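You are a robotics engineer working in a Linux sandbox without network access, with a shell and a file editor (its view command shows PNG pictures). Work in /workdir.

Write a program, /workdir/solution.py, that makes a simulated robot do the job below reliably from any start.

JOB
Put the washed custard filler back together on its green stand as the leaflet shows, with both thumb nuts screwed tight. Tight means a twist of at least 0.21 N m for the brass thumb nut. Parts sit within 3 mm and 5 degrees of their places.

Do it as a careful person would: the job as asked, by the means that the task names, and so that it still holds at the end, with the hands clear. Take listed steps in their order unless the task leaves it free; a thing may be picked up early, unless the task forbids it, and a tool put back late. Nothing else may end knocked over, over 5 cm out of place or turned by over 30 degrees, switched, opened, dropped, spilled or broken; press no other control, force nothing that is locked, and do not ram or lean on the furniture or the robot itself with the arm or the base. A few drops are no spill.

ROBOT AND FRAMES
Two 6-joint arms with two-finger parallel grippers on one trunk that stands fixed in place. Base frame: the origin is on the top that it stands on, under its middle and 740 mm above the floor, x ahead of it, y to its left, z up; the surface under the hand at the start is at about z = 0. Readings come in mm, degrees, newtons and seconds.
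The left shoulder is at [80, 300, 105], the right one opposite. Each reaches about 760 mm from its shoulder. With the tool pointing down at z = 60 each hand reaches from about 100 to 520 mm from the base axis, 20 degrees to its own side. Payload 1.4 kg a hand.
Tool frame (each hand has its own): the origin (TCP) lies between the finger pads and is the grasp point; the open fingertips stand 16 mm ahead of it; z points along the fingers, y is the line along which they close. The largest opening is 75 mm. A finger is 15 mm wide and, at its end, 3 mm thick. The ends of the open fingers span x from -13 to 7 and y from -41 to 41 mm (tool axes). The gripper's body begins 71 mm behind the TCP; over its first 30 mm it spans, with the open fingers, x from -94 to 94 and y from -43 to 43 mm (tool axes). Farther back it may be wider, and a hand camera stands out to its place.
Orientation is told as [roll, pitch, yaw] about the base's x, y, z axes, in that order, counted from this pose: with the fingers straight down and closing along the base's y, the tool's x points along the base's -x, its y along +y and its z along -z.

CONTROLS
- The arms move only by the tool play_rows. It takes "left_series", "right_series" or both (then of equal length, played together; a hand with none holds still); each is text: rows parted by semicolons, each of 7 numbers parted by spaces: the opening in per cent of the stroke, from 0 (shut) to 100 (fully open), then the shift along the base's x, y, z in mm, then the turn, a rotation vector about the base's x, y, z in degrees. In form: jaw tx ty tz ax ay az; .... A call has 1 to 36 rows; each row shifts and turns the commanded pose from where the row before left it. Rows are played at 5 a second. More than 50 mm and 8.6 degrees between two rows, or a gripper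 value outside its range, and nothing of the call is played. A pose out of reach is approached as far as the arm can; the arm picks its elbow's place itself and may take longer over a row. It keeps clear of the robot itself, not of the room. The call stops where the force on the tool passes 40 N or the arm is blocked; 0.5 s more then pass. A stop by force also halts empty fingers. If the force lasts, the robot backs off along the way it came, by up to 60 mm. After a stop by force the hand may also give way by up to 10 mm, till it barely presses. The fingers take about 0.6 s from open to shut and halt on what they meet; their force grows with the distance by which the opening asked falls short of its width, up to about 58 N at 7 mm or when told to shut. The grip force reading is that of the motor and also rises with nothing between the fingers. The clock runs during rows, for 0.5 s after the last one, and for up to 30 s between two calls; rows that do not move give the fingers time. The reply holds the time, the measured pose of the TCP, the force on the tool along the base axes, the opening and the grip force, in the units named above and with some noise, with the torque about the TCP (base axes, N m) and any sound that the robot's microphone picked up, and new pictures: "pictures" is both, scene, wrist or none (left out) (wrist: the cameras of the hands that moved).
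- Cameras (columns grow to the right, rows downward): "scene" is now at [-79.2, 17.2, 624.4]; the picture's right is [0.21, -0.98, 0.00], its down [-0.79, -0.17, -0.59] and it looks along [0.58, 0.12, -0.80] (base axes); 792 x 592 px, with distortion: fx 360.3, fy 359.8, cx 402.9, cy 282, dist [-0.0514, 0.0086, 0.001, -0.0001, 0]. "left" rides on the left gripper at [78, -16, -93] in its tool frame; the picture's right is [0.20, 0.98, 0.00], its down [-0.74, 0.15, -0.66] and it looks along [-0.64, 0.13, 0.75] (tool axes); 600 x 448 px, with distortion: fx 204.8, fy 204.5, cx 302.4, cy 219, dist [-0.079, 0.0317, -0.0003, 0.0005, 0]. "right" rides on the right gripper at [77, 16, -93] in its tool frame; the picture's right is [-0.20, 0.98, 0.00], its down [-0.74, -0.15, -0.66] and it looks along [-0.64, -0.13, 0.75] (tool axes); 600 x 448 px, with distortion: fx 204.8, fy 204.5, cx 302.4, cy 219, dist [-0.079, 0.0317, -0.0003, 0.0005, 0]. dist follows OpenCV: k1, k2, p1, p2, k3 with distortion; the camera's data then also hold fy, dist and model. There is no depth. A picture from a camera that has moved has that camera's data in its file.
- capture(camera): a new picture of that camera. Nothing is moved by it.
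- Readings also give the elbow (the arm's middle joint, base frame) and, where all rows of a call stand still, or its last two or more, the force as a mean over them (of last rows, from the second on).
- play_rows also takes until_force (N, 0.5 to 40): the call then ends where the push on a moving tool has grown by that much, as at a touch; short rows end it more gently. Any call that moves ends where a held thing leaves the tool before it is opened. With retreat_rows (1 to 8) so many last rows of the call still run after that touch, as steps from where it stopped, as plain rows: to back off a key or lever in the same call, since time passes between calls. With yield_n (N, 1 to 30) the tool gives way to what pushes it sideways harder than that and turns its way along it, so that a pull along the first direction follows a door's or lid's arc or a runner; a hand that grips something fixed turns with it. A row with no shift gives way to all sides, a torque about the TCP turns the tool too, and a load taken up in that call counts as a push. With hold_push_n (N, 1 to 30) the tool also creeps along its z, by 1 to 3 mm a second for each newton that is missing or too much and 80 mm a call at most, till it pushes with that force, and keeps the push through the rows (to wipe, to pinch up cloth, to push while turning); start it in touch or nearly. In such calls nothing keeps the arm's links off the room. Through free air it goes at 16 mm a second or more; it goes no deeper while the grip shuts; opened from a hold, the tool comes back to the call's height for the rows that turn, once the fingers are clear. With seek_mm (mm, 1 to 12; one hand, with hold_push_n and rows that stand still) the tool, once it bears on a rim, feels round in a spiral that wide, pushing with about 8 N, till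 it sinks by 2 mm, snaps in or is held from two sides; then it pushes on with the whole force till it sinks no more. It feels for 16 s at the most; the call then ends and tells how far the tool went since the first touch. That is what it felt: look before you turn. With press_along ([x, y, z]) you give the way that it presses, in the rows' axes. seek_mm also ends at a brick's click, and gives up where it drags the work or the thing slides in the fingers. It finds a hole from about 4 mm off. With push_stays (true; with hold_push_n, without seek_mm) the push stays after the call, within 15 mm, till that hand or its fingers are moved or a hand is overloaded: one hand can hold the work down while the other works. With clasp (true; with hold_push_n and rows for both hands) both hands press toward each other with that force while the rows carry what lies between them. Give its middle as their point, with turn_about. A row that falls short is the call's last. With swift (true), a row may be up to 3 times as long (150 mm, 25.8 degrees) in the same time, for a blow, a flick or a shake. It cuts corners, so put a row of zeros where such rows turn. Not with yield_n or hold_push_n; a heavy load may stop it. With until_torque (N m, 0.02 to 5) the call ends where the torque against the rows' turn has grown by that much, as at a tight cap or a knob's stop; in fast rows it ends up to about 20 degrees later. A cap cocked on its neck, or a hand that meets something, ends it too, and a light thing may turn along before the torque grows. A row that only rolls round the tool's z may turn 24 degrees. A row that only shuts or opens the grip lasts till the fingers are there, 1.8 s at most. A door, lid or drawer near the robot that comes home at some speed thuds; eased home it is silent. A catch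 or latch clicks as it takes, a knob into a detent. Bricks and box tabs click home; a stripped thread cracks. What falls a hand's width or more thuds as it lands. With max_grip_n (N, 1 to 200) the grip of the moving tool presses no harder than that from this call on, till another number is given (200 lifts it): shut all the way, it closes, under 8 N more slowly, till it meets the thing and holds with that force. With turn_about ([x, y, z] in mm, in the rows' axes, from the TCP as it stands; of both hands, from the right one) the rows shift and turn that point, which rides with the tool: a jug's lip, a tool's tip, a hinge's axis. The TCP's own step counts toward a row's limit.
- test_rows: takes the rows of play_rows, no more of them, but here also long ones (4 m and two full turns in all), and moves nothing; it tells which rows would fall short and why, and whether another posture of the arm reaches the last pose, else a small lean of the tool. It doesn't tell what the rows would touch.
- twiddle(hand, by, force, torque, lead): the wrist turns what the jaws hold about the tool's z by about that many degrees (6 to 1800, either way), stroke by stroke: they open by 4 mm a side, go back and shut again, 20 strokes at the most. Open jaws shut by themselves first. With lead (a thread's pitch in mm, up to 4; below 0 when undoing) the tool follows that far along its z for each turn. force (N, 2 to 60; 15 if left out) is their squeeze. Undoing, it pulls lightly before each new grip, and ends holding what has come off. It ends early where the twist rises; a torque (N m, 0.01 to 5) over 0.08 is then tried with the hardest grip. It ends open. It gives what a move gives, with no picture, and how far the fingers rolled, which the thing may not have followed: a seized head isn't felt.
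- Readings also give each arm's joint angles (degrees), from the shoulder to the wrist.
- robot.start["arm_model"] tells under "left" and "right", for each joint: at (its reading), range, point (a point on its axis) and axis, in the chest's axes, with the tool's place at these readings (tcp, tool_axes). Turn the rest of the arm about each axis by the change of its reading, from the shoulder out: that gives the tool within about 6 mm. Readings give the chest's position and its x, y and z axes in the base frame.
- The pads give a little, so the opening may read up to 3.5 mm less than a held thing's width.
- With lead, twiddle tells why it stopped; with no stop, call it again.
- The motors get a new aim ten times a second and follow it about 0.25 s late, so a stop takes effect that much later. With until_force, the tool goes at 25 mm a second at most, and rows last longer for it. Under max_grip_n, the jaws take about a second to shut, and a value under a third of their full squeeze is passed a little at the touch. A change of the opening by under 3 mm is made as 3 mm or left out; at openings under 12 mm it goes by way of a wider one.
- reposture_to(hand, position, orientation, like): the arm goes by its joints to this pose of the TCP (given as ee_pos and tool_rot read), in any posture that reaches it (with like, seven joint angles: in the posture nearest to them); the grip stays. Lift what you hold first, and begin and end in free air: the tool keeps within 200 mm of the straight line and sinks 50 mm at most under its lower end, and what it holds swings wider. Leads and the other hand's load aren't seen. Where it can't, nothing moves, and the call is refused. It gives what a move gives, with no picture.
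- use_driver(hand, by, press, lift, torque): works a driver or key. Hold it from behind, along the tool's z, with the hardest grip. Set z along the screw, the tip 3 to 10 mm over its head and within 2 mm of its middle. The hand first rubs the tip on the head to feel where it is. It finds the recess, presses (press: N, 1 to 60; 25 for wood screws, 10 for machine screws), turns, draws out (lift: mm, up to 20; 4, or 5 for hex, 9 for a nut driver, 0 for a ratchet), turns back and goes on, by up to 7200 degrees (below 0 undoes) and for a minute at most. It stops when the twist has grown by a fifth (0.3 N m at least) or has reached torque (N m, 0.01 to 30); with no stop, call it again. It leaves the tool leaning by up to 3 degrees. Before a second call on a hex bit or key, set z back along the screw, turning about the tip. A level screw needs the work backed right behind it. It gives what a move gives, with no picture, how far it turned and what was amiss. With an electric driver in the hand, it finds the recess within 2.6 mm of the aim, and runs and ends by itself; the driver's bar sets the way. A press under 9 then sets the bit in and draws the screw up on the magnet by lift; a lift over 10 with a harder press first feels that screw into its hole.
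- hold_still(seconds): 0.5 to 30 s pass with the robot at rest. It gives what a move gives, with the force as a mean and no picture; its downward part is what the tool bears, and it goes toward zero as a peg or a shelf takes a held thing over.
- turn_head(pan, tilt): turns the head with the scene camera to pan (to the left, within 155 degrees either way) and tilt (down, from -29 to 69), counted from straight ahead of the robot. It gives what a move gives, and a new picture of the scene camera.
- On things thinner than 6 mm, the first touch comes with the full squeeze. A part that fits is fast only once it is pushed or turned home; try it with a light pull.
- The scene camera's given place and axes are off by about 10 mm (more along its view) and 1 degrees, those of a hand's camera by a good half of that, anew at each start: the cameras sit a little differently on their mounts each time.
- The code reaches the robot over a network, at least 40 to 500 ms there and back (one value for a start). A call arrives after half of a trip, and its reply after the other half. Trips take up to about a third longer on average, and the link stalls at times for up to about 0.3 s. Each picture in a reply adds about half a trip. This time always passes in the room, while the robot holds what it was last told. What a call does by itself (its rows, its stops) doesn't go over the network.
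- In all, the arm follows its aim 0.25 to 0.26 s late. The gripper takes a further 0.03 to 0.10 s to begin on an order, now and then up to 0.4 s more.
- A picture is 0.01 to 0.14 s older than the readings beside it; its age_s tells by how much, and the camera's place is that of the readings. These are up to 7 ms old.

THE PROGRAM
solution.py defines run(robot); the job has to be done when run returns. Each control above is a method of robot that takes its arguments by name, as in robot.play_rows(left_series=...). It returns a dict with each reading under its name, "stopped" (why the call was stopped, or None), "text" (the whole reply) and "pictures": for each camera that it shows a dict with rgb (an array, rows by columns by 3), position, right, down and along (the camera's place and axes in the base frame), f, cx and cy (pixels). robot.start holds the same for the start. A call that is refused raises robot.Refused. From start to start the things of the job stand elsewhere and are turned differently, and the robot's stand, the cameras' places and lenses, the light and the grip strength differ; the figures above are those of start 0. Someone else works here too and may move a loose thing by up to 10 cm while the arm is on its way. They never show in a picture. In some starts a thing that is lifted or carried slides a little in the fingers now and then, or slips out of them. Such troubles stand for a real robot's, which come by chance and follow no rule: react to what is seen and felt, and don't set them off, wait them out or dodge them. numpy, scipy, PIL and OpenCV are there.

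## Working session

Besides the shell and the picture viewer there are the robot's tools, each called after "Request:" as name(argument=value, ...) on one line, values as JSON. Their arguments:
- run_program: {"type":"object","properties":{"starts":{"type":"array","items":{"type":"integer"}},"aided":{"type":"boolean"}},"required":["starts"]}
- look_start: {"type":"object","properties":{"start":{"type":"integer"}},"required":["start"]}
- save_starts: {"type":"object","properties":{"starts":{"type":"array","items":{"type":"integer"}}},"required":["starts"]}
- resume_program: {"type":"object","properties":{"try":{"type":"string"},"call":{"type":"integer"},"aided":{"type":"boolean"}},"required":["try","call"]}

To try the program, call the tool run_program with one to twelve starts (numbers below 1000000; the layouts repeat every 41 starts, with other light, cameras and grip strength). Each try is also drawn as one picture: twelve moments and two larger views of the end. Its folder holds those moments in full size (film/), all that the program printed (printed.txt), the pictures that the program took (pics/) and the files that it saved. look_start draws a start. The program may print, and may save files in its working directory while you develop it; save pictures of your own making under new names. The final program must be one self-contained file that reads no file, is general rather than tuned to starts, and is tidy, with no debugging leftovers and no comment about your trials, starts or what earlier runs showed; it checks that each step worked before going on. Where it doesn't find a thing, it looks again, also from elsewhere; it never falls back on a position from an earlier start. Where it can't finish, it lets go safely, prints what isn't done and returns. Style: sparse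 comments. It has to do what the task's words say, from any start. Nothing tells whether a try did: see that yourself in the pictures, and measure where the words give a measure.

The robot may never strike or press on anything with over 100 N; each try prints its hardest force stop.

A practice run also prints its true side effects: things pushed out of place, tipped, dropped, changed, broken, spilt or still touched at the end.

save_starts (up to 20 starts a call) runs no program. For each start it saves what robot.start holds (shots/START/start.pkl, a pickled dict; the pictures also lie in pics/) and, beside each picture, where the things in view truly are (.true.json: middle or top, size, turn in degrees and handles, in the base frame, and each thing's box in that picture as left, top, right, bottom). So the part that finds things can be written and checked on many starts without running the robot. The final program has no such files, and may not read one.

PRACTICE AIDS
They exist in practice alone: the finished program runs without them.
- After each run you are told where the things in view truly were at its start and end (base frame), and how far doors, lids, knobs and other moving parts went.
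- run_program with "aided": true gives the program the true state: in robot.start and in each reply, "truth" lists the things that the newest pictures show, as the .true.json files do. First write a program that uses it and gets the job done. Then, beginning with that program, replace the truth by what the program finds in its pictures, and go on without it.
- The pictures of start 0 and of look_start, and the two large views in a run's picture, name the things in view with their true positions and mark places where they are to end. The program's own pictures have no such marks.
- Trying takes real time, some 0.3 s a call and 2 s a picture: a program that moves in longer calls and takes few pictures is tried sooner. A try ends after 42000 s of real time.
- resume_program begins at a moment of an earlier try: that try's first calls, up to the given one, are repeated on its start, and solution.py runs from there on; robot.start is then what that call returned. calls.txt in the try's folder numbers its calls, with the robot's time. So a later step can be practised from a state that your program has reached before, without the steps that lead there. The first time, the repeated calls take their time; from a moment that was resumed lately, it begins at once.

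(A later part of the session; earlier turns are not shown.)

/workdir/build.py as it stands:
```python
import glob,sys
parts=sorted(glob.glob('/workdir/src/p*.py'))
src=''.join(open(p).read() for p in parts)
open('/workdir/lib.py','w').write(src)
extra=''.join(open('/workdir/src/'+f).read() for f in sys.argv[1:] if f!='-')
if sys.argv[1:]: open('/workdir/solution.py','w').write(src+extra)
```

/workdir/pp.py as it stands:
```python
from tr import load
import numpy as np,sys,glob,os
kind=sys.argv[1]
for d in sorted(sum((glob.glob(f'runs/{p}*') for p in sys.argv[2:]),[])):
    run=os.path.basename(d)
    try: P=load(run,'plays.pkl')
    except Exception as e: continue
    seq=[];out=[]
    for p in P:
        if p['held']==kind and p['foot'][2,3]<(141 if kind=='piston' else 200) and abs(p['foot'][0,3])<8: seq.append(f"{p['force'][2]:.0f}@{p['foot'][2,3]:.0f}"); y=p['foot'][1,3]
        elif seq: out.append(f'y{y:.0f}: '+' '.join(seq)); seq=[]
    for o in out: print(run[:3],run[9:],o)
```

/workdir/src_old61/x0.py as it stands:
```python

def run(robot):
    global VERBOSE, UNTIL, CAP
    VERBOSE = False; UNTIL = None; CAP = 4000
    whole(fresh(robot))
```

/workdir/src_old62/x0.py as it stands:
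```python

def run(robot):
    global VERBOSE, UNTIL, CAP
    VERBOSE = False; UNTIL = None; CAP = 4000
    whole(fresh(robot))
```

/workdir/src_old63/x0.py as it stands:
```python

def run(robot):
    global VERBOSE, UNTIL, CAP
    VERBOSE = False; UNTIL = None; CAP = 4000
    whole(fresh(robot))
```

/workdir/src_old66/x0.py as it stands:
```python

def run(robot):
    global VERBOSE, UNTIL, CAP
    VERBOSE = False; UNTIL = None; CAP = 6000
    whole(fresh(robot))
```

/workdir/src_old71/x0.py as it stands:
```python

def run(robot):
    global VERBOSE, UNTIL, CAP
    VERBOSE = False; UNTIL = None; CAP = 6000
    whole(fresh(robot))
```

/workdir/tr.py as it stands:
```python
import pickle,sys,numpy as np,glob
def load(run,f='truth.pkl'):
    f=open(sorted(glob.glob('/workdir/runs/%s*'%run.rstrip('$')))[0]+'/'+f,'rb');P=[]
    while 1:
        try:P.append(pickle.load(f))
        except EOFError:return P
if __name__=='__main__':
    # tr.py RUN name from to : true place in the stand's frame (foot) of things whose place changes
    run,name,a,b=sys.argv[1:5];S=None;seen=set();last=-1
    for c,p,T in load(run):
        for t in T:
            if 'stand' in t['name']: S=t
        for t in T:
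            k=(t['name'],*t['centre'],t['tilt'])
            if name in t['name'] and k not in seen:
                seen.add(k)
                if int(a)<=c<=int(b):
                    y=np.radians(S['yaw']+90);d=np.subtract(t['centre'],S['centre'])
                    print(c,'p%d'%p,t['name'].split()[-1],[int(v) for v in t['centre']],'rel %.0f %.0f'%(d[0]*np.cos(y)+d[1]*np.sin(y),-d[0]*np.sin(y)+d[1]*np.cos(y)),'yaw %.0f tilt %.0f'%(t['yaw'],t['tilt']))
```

Request:
run_program(starts=[455,456,457,462,467,468,475,487,488,489,490,491], aided=true)

```text
start 455: the simulator could not run this start; take another

start 456: the program ran to its end; ended at 1632 s after 610 calls; force stops 0; side effects: none; picture: runs/079_start456/film.png
truly, at the start (base frame, mm): custard filler stand middle [363.0, -80.0, 84.0], turned -83.0 degrees; white nozzle middle [272.0, 320.0, 26.0], turned 9.0 degrees; white nozzle middle [523.0, 111.0, 26.0], turned -87.0 degrees; white nozzle middle [172.0, 212.0, 26.0], turned -100.0 degrees; blue gasket middle [305.0, -410.0, 18.0], turned -90.0 degrees; red valve middle [295.0, 270.0, 42.0], turned -90.0 degrees; red valve middle [295.0, 200.0, 42.0], turned -90.0 degrees; red valve middle [295.0, 130.0, 42.0], turned -90.0 degrees; amber barrel middle [454.0, 262.0, 31.0], turned -55.0 degrees; amber barrel middle [161.0, -4.0, 31.0], turned 7.0 degrees; amber barrel middle [338.0, 359.0, 31.0], turned 129.0 degrees; clamp plate middle [395.0, -410.0, 19.0], turned -90.0 degrees; wooden push bar middle [534.0, -420.0, 20.0], turned -142.0 degrees; black piston middle [492.0, -150.0, 44.0], turned -108.0 degrees; black piston middle [493.0, -285.0, 44.0], turned 105.0 degrees; black piston middle [230.0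, -249.0, 44.0], turned 3.0 degrees
truly, at the end (base frame, mm): custard filler stand middle [362.0, -80.0, 84.0], turned -83.0 degrees; blue gasket middle [362.0, -80.0, 82.0], turned -83.0 degrees; amber barrel middle [361.0, -80.0, 115.0], turned -23.0 degrees; amber barrel middle [372.0, -157.0, 115.0], turned -16.0 degrees; amber barrel middle [353.0, -5.0, 115.0], turned 53.0 degrees; clamp plate middle [362.0, -81.0, 149.0], turned 97.0 degrees; wooden push bar middle [362.0, -80.0, 197.0], turned -83.0 degrees; black piston middle [362.0, -80.0, 162.0], turned -144.0 degrees; black piston middle [352.0, -5.0, 162.0], turned 157.0 degrees; black piston middle [371.0, -156.0, 163.0], turned 56.0 degrees; brass thumb nut middle [347.0, 41.0, 160.0], turned -175.0 degrees; brass thumb nut middle [378.0, -201.0, 160.0], turned -94.0 degrees
170 the barrel is not in the fingers | 539 the piston does not go in | 610 The filler is together and both nuts are tight. cpu 99 wall 3526 rss 271

start 457: the program ran to its end; ended at 1618 s after 665 calls; force stops 1, the hardest at 40 N; side effects: none; picture: runs/079_start457/film.png
truly, at the start (base frame, mm): custard filler stand middle [365.0, 200.0, 84.0], turned -90.0 degrees; white nozzle middle [422.0, 428.0, 26.0], turned 77.0 degrees; white nozzle middle [229.0, 407.0, 26.0], turned -180.0 degrees; white nozzle middle [321.0, 684.0, 26.0], turned 118.0 degrees; blue gasket middle [305.0, -110.0, 18.0], turned -90.0 degrees; red valve middle [295.0, 570.0, 42.0], turned -90.0 degrees; red valve middle [295.0, 500.0, 42.0], turned -90.0 degrees; red valve middle [295.0, 430.0, 42.0], turned -90.0 degrees; amber barrel middle [437.0, 593.0, 31.0], turned 86.0 degrees; amber barrel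 middle [229.0, 330.0, 31.0], turned 39.0 degrees; amber barrel middle [468.0, 332.0, 31.0], turned 52.0 degrees; clamp plate middle [395.0, -110.0, 19.0], turned -90.0 degrees; wooden push bar middle [468.0, 53.0, 9.0], turned 84.0 degrees; black piston middle [456.0, 526.0, 44.0], turned 127.0 degrees; black piston middle [231.0, 176.0, 44.0], turned 16.0 degrees; black piston middle [147.0, 149.0, 44.0], turned 83.0 degrees
truly, at the end (base frame, mm): custard filler stand middle [365.0, 200.0, 84.0], turned -90.0 degrees; blue gasket middle [365.0, 200.0, 82.0], turned -90.0 degrees; amber barrel middle [366.0, 125.0, 115.0], turned -18.0 degrees; amber barrel middle [365.0, 200.0, 115.0], turned -21.0 degrees; amber barrel middle [364.0, 277.0, 115.0], turned -5.0 degrees; clamp plate middle [365.0, 200.0, 149.0], turned -90.0 degrees; wooden push bar middle [364.0, 201.0, 197.0], turned 91.0 degrees; black piston middle [363.0, 277.0, 163.0], turned 99.0 degrees; black piston middle [365.0, 125.0, 162.0], turned 1.0 degrees; black piston middle [365.0, 201.0, 162.0], turned 84.0 degrees; brass thumb nut middle [365.0, 78.0, 160.0], turned -126.0 degrees; brass thumb nut middle [365.0, 322.0, 160.0], turned -174.0 degrees
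574 the piston is not right down | 665 The filler is together and both nuts are tight. cpu 95 wall 3857 rss 278

start 462: the program ran to its end; ended at 1467 s after 565 calls; force stops 0; side effects: none; picture: runs/079_start462/film.png
truly, at the start (base frame, mm): custard filler stand middle [365.0, 0.0, 84.0], turned -90.0 degrees; white nozzle middle [487.0, 387.0, 26.0], turned -149.0 degrees; white nozzle middle [150.0, 271.0, 26.0], turned 5.0 degrees; white nozzle middle [177.0, -22.0, 26.0], turned -28.0 degrees; blue gasket middle [305.0, -310.0, 18.0], turned -90.0 degrees; red valve middle [295.0, 370.0, 42.0], turned -90.0 degrees; red valve middle [295.0, 300.0, 42.0], turned -90.0 degrees; red valve middle [295.0, 230.0, 42.0], turned -90.0 degrees; amber barrel middle [459.0, 312.0, 31.0], turned 38.0 degrees; amber barrel middle [439.0, 235.0, 31.0], turned -117.0 degrees; amber barrel middle [215.0, 274.0, 31.0], turned -166.0 degrees; clamp plate middle [395.0, -310.0, 19.0], turned -90.0 degrees; wooden push bar middle [544.0, -266.0, 9.0], turned -91.0 degrees; black piston middle [484.0, -206.0, 44.0], turned -114.0 degrees; black piston middle [513.0, -123.0, 44.0], turned 13.0 degrees; black piston middle [266.0, 22.0, 44.0], turned -73.0 degrees
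truly, at the end (base frame, mm): custard filler stand middle [365.0, 0.0, 84.0], turned -90.0 degrees; blue gasket middle [364.0, 0.0, 82.0], turned 90.0 degrees; amber barrel middle [365.0, -76.0, 115.0], turned -24.0 degrees; amber barrel middle [364.0, 0.0, 115.0], turned -148.0 degrees; amber barrel middle [364.0, 76.0, 115.0], turned 120.0 degrees; clamp plate middle [365.0, 1.0, 149.0], turned 90.0 degrees; wooden push bar middle [364.0, 1.0, 197.0], turned -90.0 degrees; black piston middle [364.0, -75.0, 162.0], turned -99.0 degrees; black piston middle [364.0, 1.0, 162.0], turned 29.0 degrees; black piston middle [364.0, 77.0, 163.0], turned -43.0 degrees; brass thumb nut middle [365.0, -122.0, 160.0], turned -17.0 degrees; brass thumb nut middle [365.0, 122.0, 160.0], turned -91.0 degrees
565 The filler is together and both nuts are tight. cpu 96 wall 3385 rss 274

start 467: the program ran to its end; ended at 1630 s after 643 calls; force stops 0; side effects: none; picture: runs/079_start467/film.png
truly, at the start (base frame, mm): custard filler stand middle [344.0, 213.0, 84.0], turned -99.0 degrees; white nozzle middle [429.0, 536.0, 26.0], turned -78.0 degrees; white nozzle middle [236.0, 534.0, 26.0], turned -13.0 degrees; white nozzle middle [223.0, 176.0, 26.0], turned 83.0 degrees; blue gasket middle [305.0, -110.0, 18.0], turned -90.0 degrees; red valve middle [295.0, 570.0, 42.0], turned -90.0 degrees; red valve middle [295.0, 500.0, 42.0], turned -90.0 degrees; red valve middle [295.0, 430.0, 42.0], turned -90.0 degrees; amber barrel middle [464.0, 371.0, 31.0], turned 164.0 degrees; amber barrel middle [507.0, 560.0, 31.0], turned -20.0 degrees; amber barrel middle [544.0, 386.0, 31.0], turned 3.0 degrees; clamp plate middle [395.0, -110.0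, 19.0], turned -90.0 degrees; wooden push bar middle [212.0, -37.0, 9.0], turned -76.0 degrees; black piston middle [124.0, 462.0, 44.0], turned -158.0 degrees; black piston middle [162.0, 110.0, 44.0], turned 23.0 degrees; black piston middle [468.0, 267.0, 44.0], turned 63.0 degrees
truly, at the end (base frame, mm): custard filler stand middle [344.0, 213.0, 84.0], turned -99.0 degrees; blue gasket middle [344.0, 213.0, 82.0], turned -99.0 degrees; amber barrel middle [343.0, 213.0, 115.0], turned 154.0 degrees; amber barrel middle [356.0, 287.0, 115.0], turned -11.0 degrees; amber barrel middle [331.0, 138.0, 115.0], turned -54.0 degrees; clamp plate middle [344.0, 213.0, 149.0], turned -99.0 degrees; wooden push bar middle [342.0, 213.0, 197.0], turned -99.0 degrees; black piston middle [355.0, 288.0, 162.0], turned 80.0 degrees; black piston middle [343.0, 213.0, 162.0], turned 44.0 degrees; black piston middle [331.0, 138.0, 162.0], turned -23.0 degrees; brass thumb nut middle [324.0, 92.0, 160.0], turned -15.0 degrees; brass thumb nut middle [363.0, 333.0, 160.0], turned 97.0 degrees
511 the piston is not in the fingers | 586 the bar keeps shifting | 597 the bar keeps shifting | 643 The filler is together and both nuts are tight. cpu 116 wall 3551 rss 277

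start 468: the program ran to its end; ended at 1730 s after 616 calls; force stops 0; side effects: none; picture: runs/079_start468/film.png
truly, at the start (base frame, mm): custard filler stand middle [360.0, -107.0, 84.0], turned -87.0 degrees; white nozzle middle [614.0, 206.0, 26.0], turned -69.0 degrees; white nozzle middle [223.0, -14.0, 26.0], turned -93.0 degrees; white nozzle middle [207.0, -99.0, 26.0], turned 46.0 degrees; blue gasket middle [305.0, -410.0, 18.0], turned -90.0 degrees; red valve middle [295.0, 270.0, 42.0], turned -90.0 degrees; red valve middle [295.0, 200.0, 42.0], turned -90.0 degrees; red valve middle [295.0, 130.0, 42.0], turned -90.0 degrees; amber barrel middle [437.0, 352.0, 31.0], turned -78.0 degrees; amber barrel middle [525.0, 101.0, 31.0], turned 148.0 degrees; amber barrel middle [514.0, 203.0, 31.0], turned 155.0 degrees; clamp plate middle [395.0, -410.0, 19.0], turned -90.0 degrees; wooden push bar middle [463.0, -301.0, 19.0], turned -83.0 degrees; black piston middle [378.0, 79.0, 44.0], turned -90.0 degrees; black piston middle [545.0, -180.0, 44.0], turned 116.0 degrees; black piston middle [194.0, -338.0, 44.0], turned 159.0 degrees
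truly, at the end (base frame, mm): custard filler stand middle [360.0, -107.0, 84.0], turned -87.0 degrees; blue gasket middle [360.0, -107.0, 82.0], turned 93.0 degrees; amber barrel middle [356.0, -30.0, 115.0], turned -150.0 degrees; amber barrel middle [360.0, -107.0, 115.0], turned 122.0 degrees; amber barrel middle [364.0, -182.0, 115.0], turned 112.0 degrees; clamp plate middle [361.0, -107.0, 149.0], turned 93.0 degrees; wooden push bar middle [360.0, -107.0, 197.0], turned 93.0 degrees; black piston middle [356.0, -30.0, 162.0], turned -42.0 degrees; black piston middle [360.0, -107.0, 163.0], turned 166.0 degrees; black piston middle [364.0, -183.0, 162.0], turned -123.0 degrees; brass thumb nut middle [367.0, -229.0, 160.0], turned -68.0 degrees; brass thumb nut middle [354.0, 15.0, 160.0], turned 75.0 degrees
616 The filler is together and both nuts are tight. cpu 93 wall 4229 rss 273

start 475: the program ran to its end; ended at 2080 s after 631 calls; force stops 0; side effects: none; picture: runs/079_start475/film.png
truly, at the start (base frame, mm): custard filler stand middle [361.0, 2.0, 84.0], turned -93.0 degrees; white nozzle middle [637.0, 302.0, 26.0], turned -59.0 degrees; white nozzle middle [149.0, 311.0, 26.0], turned 28.0 degrees; white nozzle middle [538.0, -42.0, 26.0], turned -48.0 degrees; blue gasket middle [305.0, -310.0, 18.0], turned -90.0 degrees; red valve middle [295.0, 370.0, 42.0], turned -90.0 degrees; red valve middle [295.0, 300.0, 42.0], turned -90.0 degrees; red valve middle [295.0, 230.0, 42.0], turned -90.0 degrees; amber barrel middle [485.0, 448.0, 31.0], turned 160.0 degrees; amber barrel middle [249.0, 122.0, 31.0], turned -169.0 degrees; amber barrel middle [252.0, 482.0, 31.0], turned -137.0 degrees; clamp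 plate middle [395.0, -310.0, 19.0], turned -90.0 degrees; wooden push bar middle [475.0, -310.0, 25.0], turned -90.0 degrees; black piston middle [582.0, -260.0, 44.0], turned -122.0 degrees; black piston middle [510.0, 69.0, 44.0], turned -154.0 degrees; black piston middle [469.0, -74.0, 44.0], turned 136.0 degrees
truly, at the end (base frame, mm): custard filler stand middle [361.0, 2.0, 84.0], turned -93.0 degrees; blue gasket middle [360.0, 2.0, 82.0], turned 87.0 degrees; amber barrel middle [361.0, 2.0, 115.0], turned 97.0 degrees; amber barrel middle [355.0, -75.0, 115.0], turned 174.0 degrees; amber barrel middle [364.0, 78.0, 115.0], turned 176.0 degrees; clamp plate middle [361.0, 1.0, 149.0], turned 87.0 degrees; wooden push bar middle [360.0, 1.0, 197.0], turned 87.0 degrees; black piston middle [361.0, 1.0, 162.0], turned -81.0 degrees; black piston middle [365.0, 78.0, 162.0], turned -130.0 degrees; black piston middle [356.0, -75.0, 162.0], turned 118.0 degrees; brass thumb nut middle [353.0, -120.0, 160.0], turned 45.0 degrees; brass thumb nut middle [368.0, 123.0, 160.0], turned 113.0 degrees
270 the nut is not in the fingers | 631 The filler is together and both nuts are tight. cpu 326 wall 4565 rss 280

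start 487: the program ran to its end; ended at 1889 s after 700 calls; force stops 0; side effects: none; picture: runs/079_start487/film.png
truly, at the start (base frame, mm): custard filler stand middle [373.0, 120.0, 84.0], turned -90.0 degrees; white nozzle middle [148.0, 194.0, 26.0], turned 87.0 degrees; white nozzle middle [418.0, 470.0, 26.0], turned -175.0 degrees; white nozzle middle [247.0, 429.0, 26.0], turned 10.0 degrees; blue gasket middle [305.0, -210.0, 18.0], turned -90.0 degrees; red valve middle [295.0, 470.0, 42.0], turned -90.0 degrees; red valve middle [295.0, 400.0, 42.0], turned -90.0 degrees; red valve middle [295.0, 330.0, 42.0], turned -90.0 degrees; amber barrel middle [472.0, 574.0, 31.0], turned -146.0 degrees; amber barrel middle [151.0, 297.0, 31.0], turned -30.0 degrees; amber barrel middle [482.0, 185.0, 31.0], turned 71.0 degrees; clamp plate middle [395.0, -210.0, 19.0], turned -90.0 degrees; wooden push bar middle [534.0, -212.0, 9.0], turned 89.0 degrees; black piston middle [494.0, 270.0, 44.0], turned 160.0 degrees; black piston middle [423.0, 331.0, 44.0], turned 178.0 degrees; black piston middle [267.0, -7.0, 44.0], turned -1.0 degrees
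truly, at the end (base frame, mm): custard filler stand middle [373.0, 120.0, 84.0], turned -90.0 degrees; blue gasket middle [373.0, 119.0, 82.0], turned -90.0 degrees; amber barrel middle [373.0, 45.0, 115.0], turned 153.0 degrees; amber barrel middle [373.0, 195.0, 115.0], turned 179.0 degrees; amber barrel middle [374.0, 119.0, 115.0], turned 40.0 degrees; clamp plate middle [373.0, 120.0, 149.0], turned -90.0 degrees; wooden push bar middle [374.0, 120.0, 197.0], turned 90.0 degrees; black piston middle [373.0, 44.0, 162.0], turned 127.0 degrees; black piston middle [373.0, 120.0, 162.0], turned 148.0 degrees; black piston middle [373.0, 195.0, 162.0], turned 44.0 degrees; brass thumb nut middle [374.0, 242.0, 160.0], turned -148.0 degrees; brass thumb nut middle [373.0, -2.0, 160.0], turned -67.0 degrees
49 the nozzle is not where it was | 231 the left arm was stopped: it fell short | 267 the left arm was stopped: it fell short | 397 the right arm was stopped: it fell short | 700 The filler is together and both nuts are tight. cpu 143 wall 3817 rss 277

start 488: the program ran to its end; ended at 1527 s after 594 calls; force stops 0; side effects: none; picture: runs/079_start488/film.png
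truly, at the start (base frame, mm): custard filler stand middle [356.0, 33.0, 84.0], turned -93.0 degrees; white nozzle middle [675.0, 259.0, 26.0], turned 50.0 degrees; white nozzle middle [480.0, 230.0, 26.0], turned 106.0 degrees; white nozzle middle [513.0, 399.0, 26.0], turned 120.0 degrees; blue gasket middle [305.0, -310.0, 18.0], turned -90.0 degrees; red valve middle [295.0, 370.0, 42.0], turned -90.0 degrees; red valve middle [295.0, 300.0, 42.0], turned -90.0 degrees; red valve middle [295.0, 230.0, 42.0], turned -90.0 degrees; amber barrel middle [431.0, 387.0, 31.0], turned 123.0 degrees; amber barrel middle [301.0, 500.0, 31.0], turned -163.0 degrees; amber barrel middle [166.0, 159.0, 31.0], turned 64.0 degrees; clamp plate middle [395.0, -310.0, 19.0], turned -90.0 degrees; wooden push bar middle [218.0, -200.0, 9.0], turned 98.0 degrees; black piston middle [496.0, -150.0, 44.0], turned 94.0 degrees; black piston middle [157.0, -11.0, 44.0], turned 129.0 degrees; black piston middle [463.0, -386.0, 44.0], turned -15.0 degrees
truly, at the end (base frame, mm): custard filler stand middle [356.0, 33.0, 84.0], turned -93.0 degrees; blue gasket middle [356.0, 33.0, 82.0], turned -93.0 degrees; amber barrel middle [356.0, 33.0, 115.0], turned 74.0 degrees; amber barrel middle [360.0, 110.0, 115.0], turned 147.0 degrees; amber barrel middle [352.0, -42.0, 115.0], turned 1.0 degrees; clamp plate middle [356.0, 33.0, 149.0], turned 87.0 degrees; wooden push bar middle [355.0, 33.0, 197.0], turned 87.0 degrees; black piston middle [351.0, -42.0, 162.0], turned 120.0 degrees; black piston middle [360.0, 110.0, 162.0], turned 170.0 degrees; black piston middle [356.0, 33.0, 162.0], turned 41.0 degrees; brass thumb nut middle [363.0, 155.0, 160.0], turned -106.0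 degrees; brass thumb nut middle [349.0, -89.0, 160.0], turned -65.0 degrees
234 the nut is not in the fingers | 594 The filler is together and both nuts are tight. cpu 98 wall 3488 rss 279

start 489: the program ran to its end; ended at 1607 s after 544 calls; force stops 0; side effects: none; picture: runs/079_start489/film.png
truly, at the start (base frame, mm): custard filler stand middle [363.0, 93.0, 84.0], turned -89.0 degrees; white nozzle middle [252.0, 523.0, 26.0], turned -45.0 degrees; white nozzle middle [517.0, 534.0, 26.0], turned -17.0 degrees; white nozzle middle [479.0, 14.0, 26.0], turned -52.0 degrees; blue gasket middle [305.0, -210.0, 18.0], turned -90.0 degrees; red valve middle [295.0, 470.0, 42.0], turned -90.0 degrees; red valve middle [295.0, 400.0, 42.0], turned -90.0 degrees; red valve middle [295.0, 330.0, 42.0], turned -90.0 degrees; amber barrel middle [197.0, 255.0, 31.0], turned 153.0 degrees; amber barrel middle [365.0, 575.0, 31.0], turned -145.0 degrees; amber barrel middle [416.0, 332.0, 31.0], turned 56.0 degrees; clamp plate middle [395.0, -210.0, 19.0], turned -90.0 degrees; wooden push bar middle [538.0, -181.0, 9.0], turned 23.0 degrees; black piston middle [536.0, 363.0, 44.0], turned 77.0 degrees; black piston middle [524.0, 162.0, 44.0], turned -42.0 degrees; black piston middle [529.0, -82.0, 44.0], turned -76.0 degrees
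truly, at the end (base frame, mm): custard filler stand middle [363.0, 93.0, 84.0], turned -89.0 degrees; blue gasket middle [363.0, 94.0, 82.0], turned -89.0 degrees; amber barrel middle [361.0, 170.0, 115.0], turned 92.0 degrees; amber barrel middle [363.0, 94.0, 115.0], turned -175.0 degrees; amber barrel middle [363.0, 18.0, 115.0], turned -4.0 degrees; clamp plate middle [363.0, 94.0, 149.0], turned -89.0 degrees; wooden push bar middle [362.0, 94.0, 197.0], turned 91.0 degrees; black piston middle [363.0, 94.0, 162.0], turned 46.0 degrees; black piston middle [361.0, 170.0, 162.0], turned -27.0 degrees; black piston middle [362.0, 18.0, 162.0], turned -60.0 degrees; brass thumb nut middle [362.0, 215.0, 160.0], turned 6.0 degrees; brass thumb nut middle [364.0, -29.0, 160.0], turned -142.0 degrees
505 the right arm was stopped: it fell short | 544 The filler is together and both nuts are tight. cpu 94 wall 3790 rss 275

start 490: the program ran to its end; ended at 1603 s after 574 calls; force stops 0; side effects: none; picture: runs/079_start490/film.png
truly, at the start (base frame, mm): custard filler stand middle [320.0, 237.0, 84.0], turned -94.0 degrees; white nozzle middle [422.0, 414.0, 26.0], turned 4.0 degrees; white nozzle middle [467.0, 270.0, 26.0], turned -132.0 degrees; white nozzle middle [468.0, 664.0, 26.0], turned 81.0 degrees; blue gasket middle [255.0, -60.0, 18.0], turned -90.0 degrees; red valve middle [245.0, 620.0, 42.0], turned -90.0 degrees; red valve middle [245.0, 550.0, 42.0], turned -90.0 degrees; red valve middle [245.0, 480.0, 42.0], turned -90.0 degrees; amber barrel middle [465.0, 528.0, 31.0], turned -12.0 degrees; amber barrel middle [88.0, 618.0, 31.0], turned 26.0 degrees; amber barrel middle [384.0, 698.0, 31.0], turned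 112.0 degrees; clamp plate middle [345.0, -60.0, 19.0], turned -90.0 degrees; wooden push bar middle [441.0, -23.0, 25.0], turned 115.0 degrees; black piston middle [493.0, 456.0, 44.0], turned -7.0 degrees; black piston middle [380.0, 484.0, 44.0], turned -16.0 degrees; black piston middle [449.0, 157.0, 44.0], turned 29.0 degrees
truly, at the end (base frame, mm): custard filler stand middle [320.0, 237.0, 84.0], turned -94.0 degrees; blue gasket middle [320.0, 237.0, 82.0], turned -94.0 degrees; amber barrel middle [315.0, 161.0, 115.0], turned -107.0 degrees; amber barrel middle [320.0, 237.0, 115.0], turned -83.0 degrees; amber barrel middle [324.0, 313.0, 115.0], turned 77.0 degrees; clamp plate middle [320.0, 237.0, 149.0], turned -94.0 degrees; wooden push bar middle [319.0, 237.0, 197.0], turned 86.0 degrees; black piston middle [315.0, 161.0, 162.0], turned -55.0 degrees; black piston middle [324.0, 314.0, 163.0], turned -49.0 degrees; black piston middle [320.0, 238.0, 162.0], turned 85.0 degrees; brass thumb nut middle [311.0, 115.0, 160.0], turned -74.0 degrees; brass thumb nut middle [328.0, 359.0, 160.0], turned -99.0 degrees
574 The filler is together and both nuts are tight. cpu 92 wall 3664 rss 271

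start 491: the program ran to its end; ended at 1761 s after 720 calls; force stops 0; side effects: none; picture: runs/079_start491/film.png
truly, at the start (base frame, mm): custard filler stand middle [398.0, 7.0, 84.0], turned -91.0 degrees; white nozzle middle [580.0, 283.0, 26.0], turned 180.0 degrees; white nozzle middle [234.0, 184.0, 26.0], turned 114.0 degrees; white nozzle middle [509.0, 119.0, 26.0], turned -75.0 degrees; blue gasket middle [305.0, -310.0, 18.0], turned -90.0 degrees; red valve middle [295.0, 370.0, 42.0], turned -90.0 degrees; red valve middle [295.0, 300.0, 42.0], turned -90.0 degrees; red valve middle [295.0, 230.0, 42.0], turned -90.0 degrees; amber barrel middle [164.0, 176.0, 31.0], turned 27.0 degrees; amber barrel middle [271.0, 449.0, 31.0], turned -173.0 degrees; amber barrel middle [405.0, 288.0, 31.0], turned 46.0 degrees; clamp plate middle [395.0, -310.0, 19.0], turned -90.0 degrees; wooden push bar middle [494.0, -400.0, 20.0], turned 107.0 degrees; black piston middle [198.0, 72.0, 44.0], turned -92.0 degrees; black piston middle [264.0, -104.0, 44.0], turned 162.0 degrees; black piston middle [490.0, -187.0, 44.0], turned -39.0 degrees
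truly, at the end (base frame, mm): custard filler stand middle [398.0, 7.0, 84.0], turned -91.0 degrees; blue gasket middle [398.0, 7.0, 82.0], turned 89.0 degrees; amber barrel middle [400.0, 84.0, 115.0], turned -4.0 degrees; amber barrel middle [395.0, -69.0, 115.0], turned 114.0 degrees; amber barrel middle [398.0, 7.0, 115.0], turned -1.0 degrees; clamp plate middle [398.0, 8.0, 149.0], turned -91.0 degrees; wooden push bar middle [398.0, 7.0, 197.0], turned -91.0 degrees; black piston middle [397.0, 8.0, 162.0], turned -79.0 degrees; black piston middle [400.0, 84.0, 162.0], turned -172.0 degrees; black piston middle [395.0, -69.0, 162.0], turned -21.0 degrees; brass thumb nut middle [395.0, -115.0, 160.0], turned 23.0 degrees; brass thumb nut middle [401.0, 129.0, 160.0], turned 102.0 degrees
90 the nozzle is not where it was | 129 the nozzle is not in the fingers | 720 The filler is together and both nuts are tight. cpu 113 wall 4381 rss 270
```

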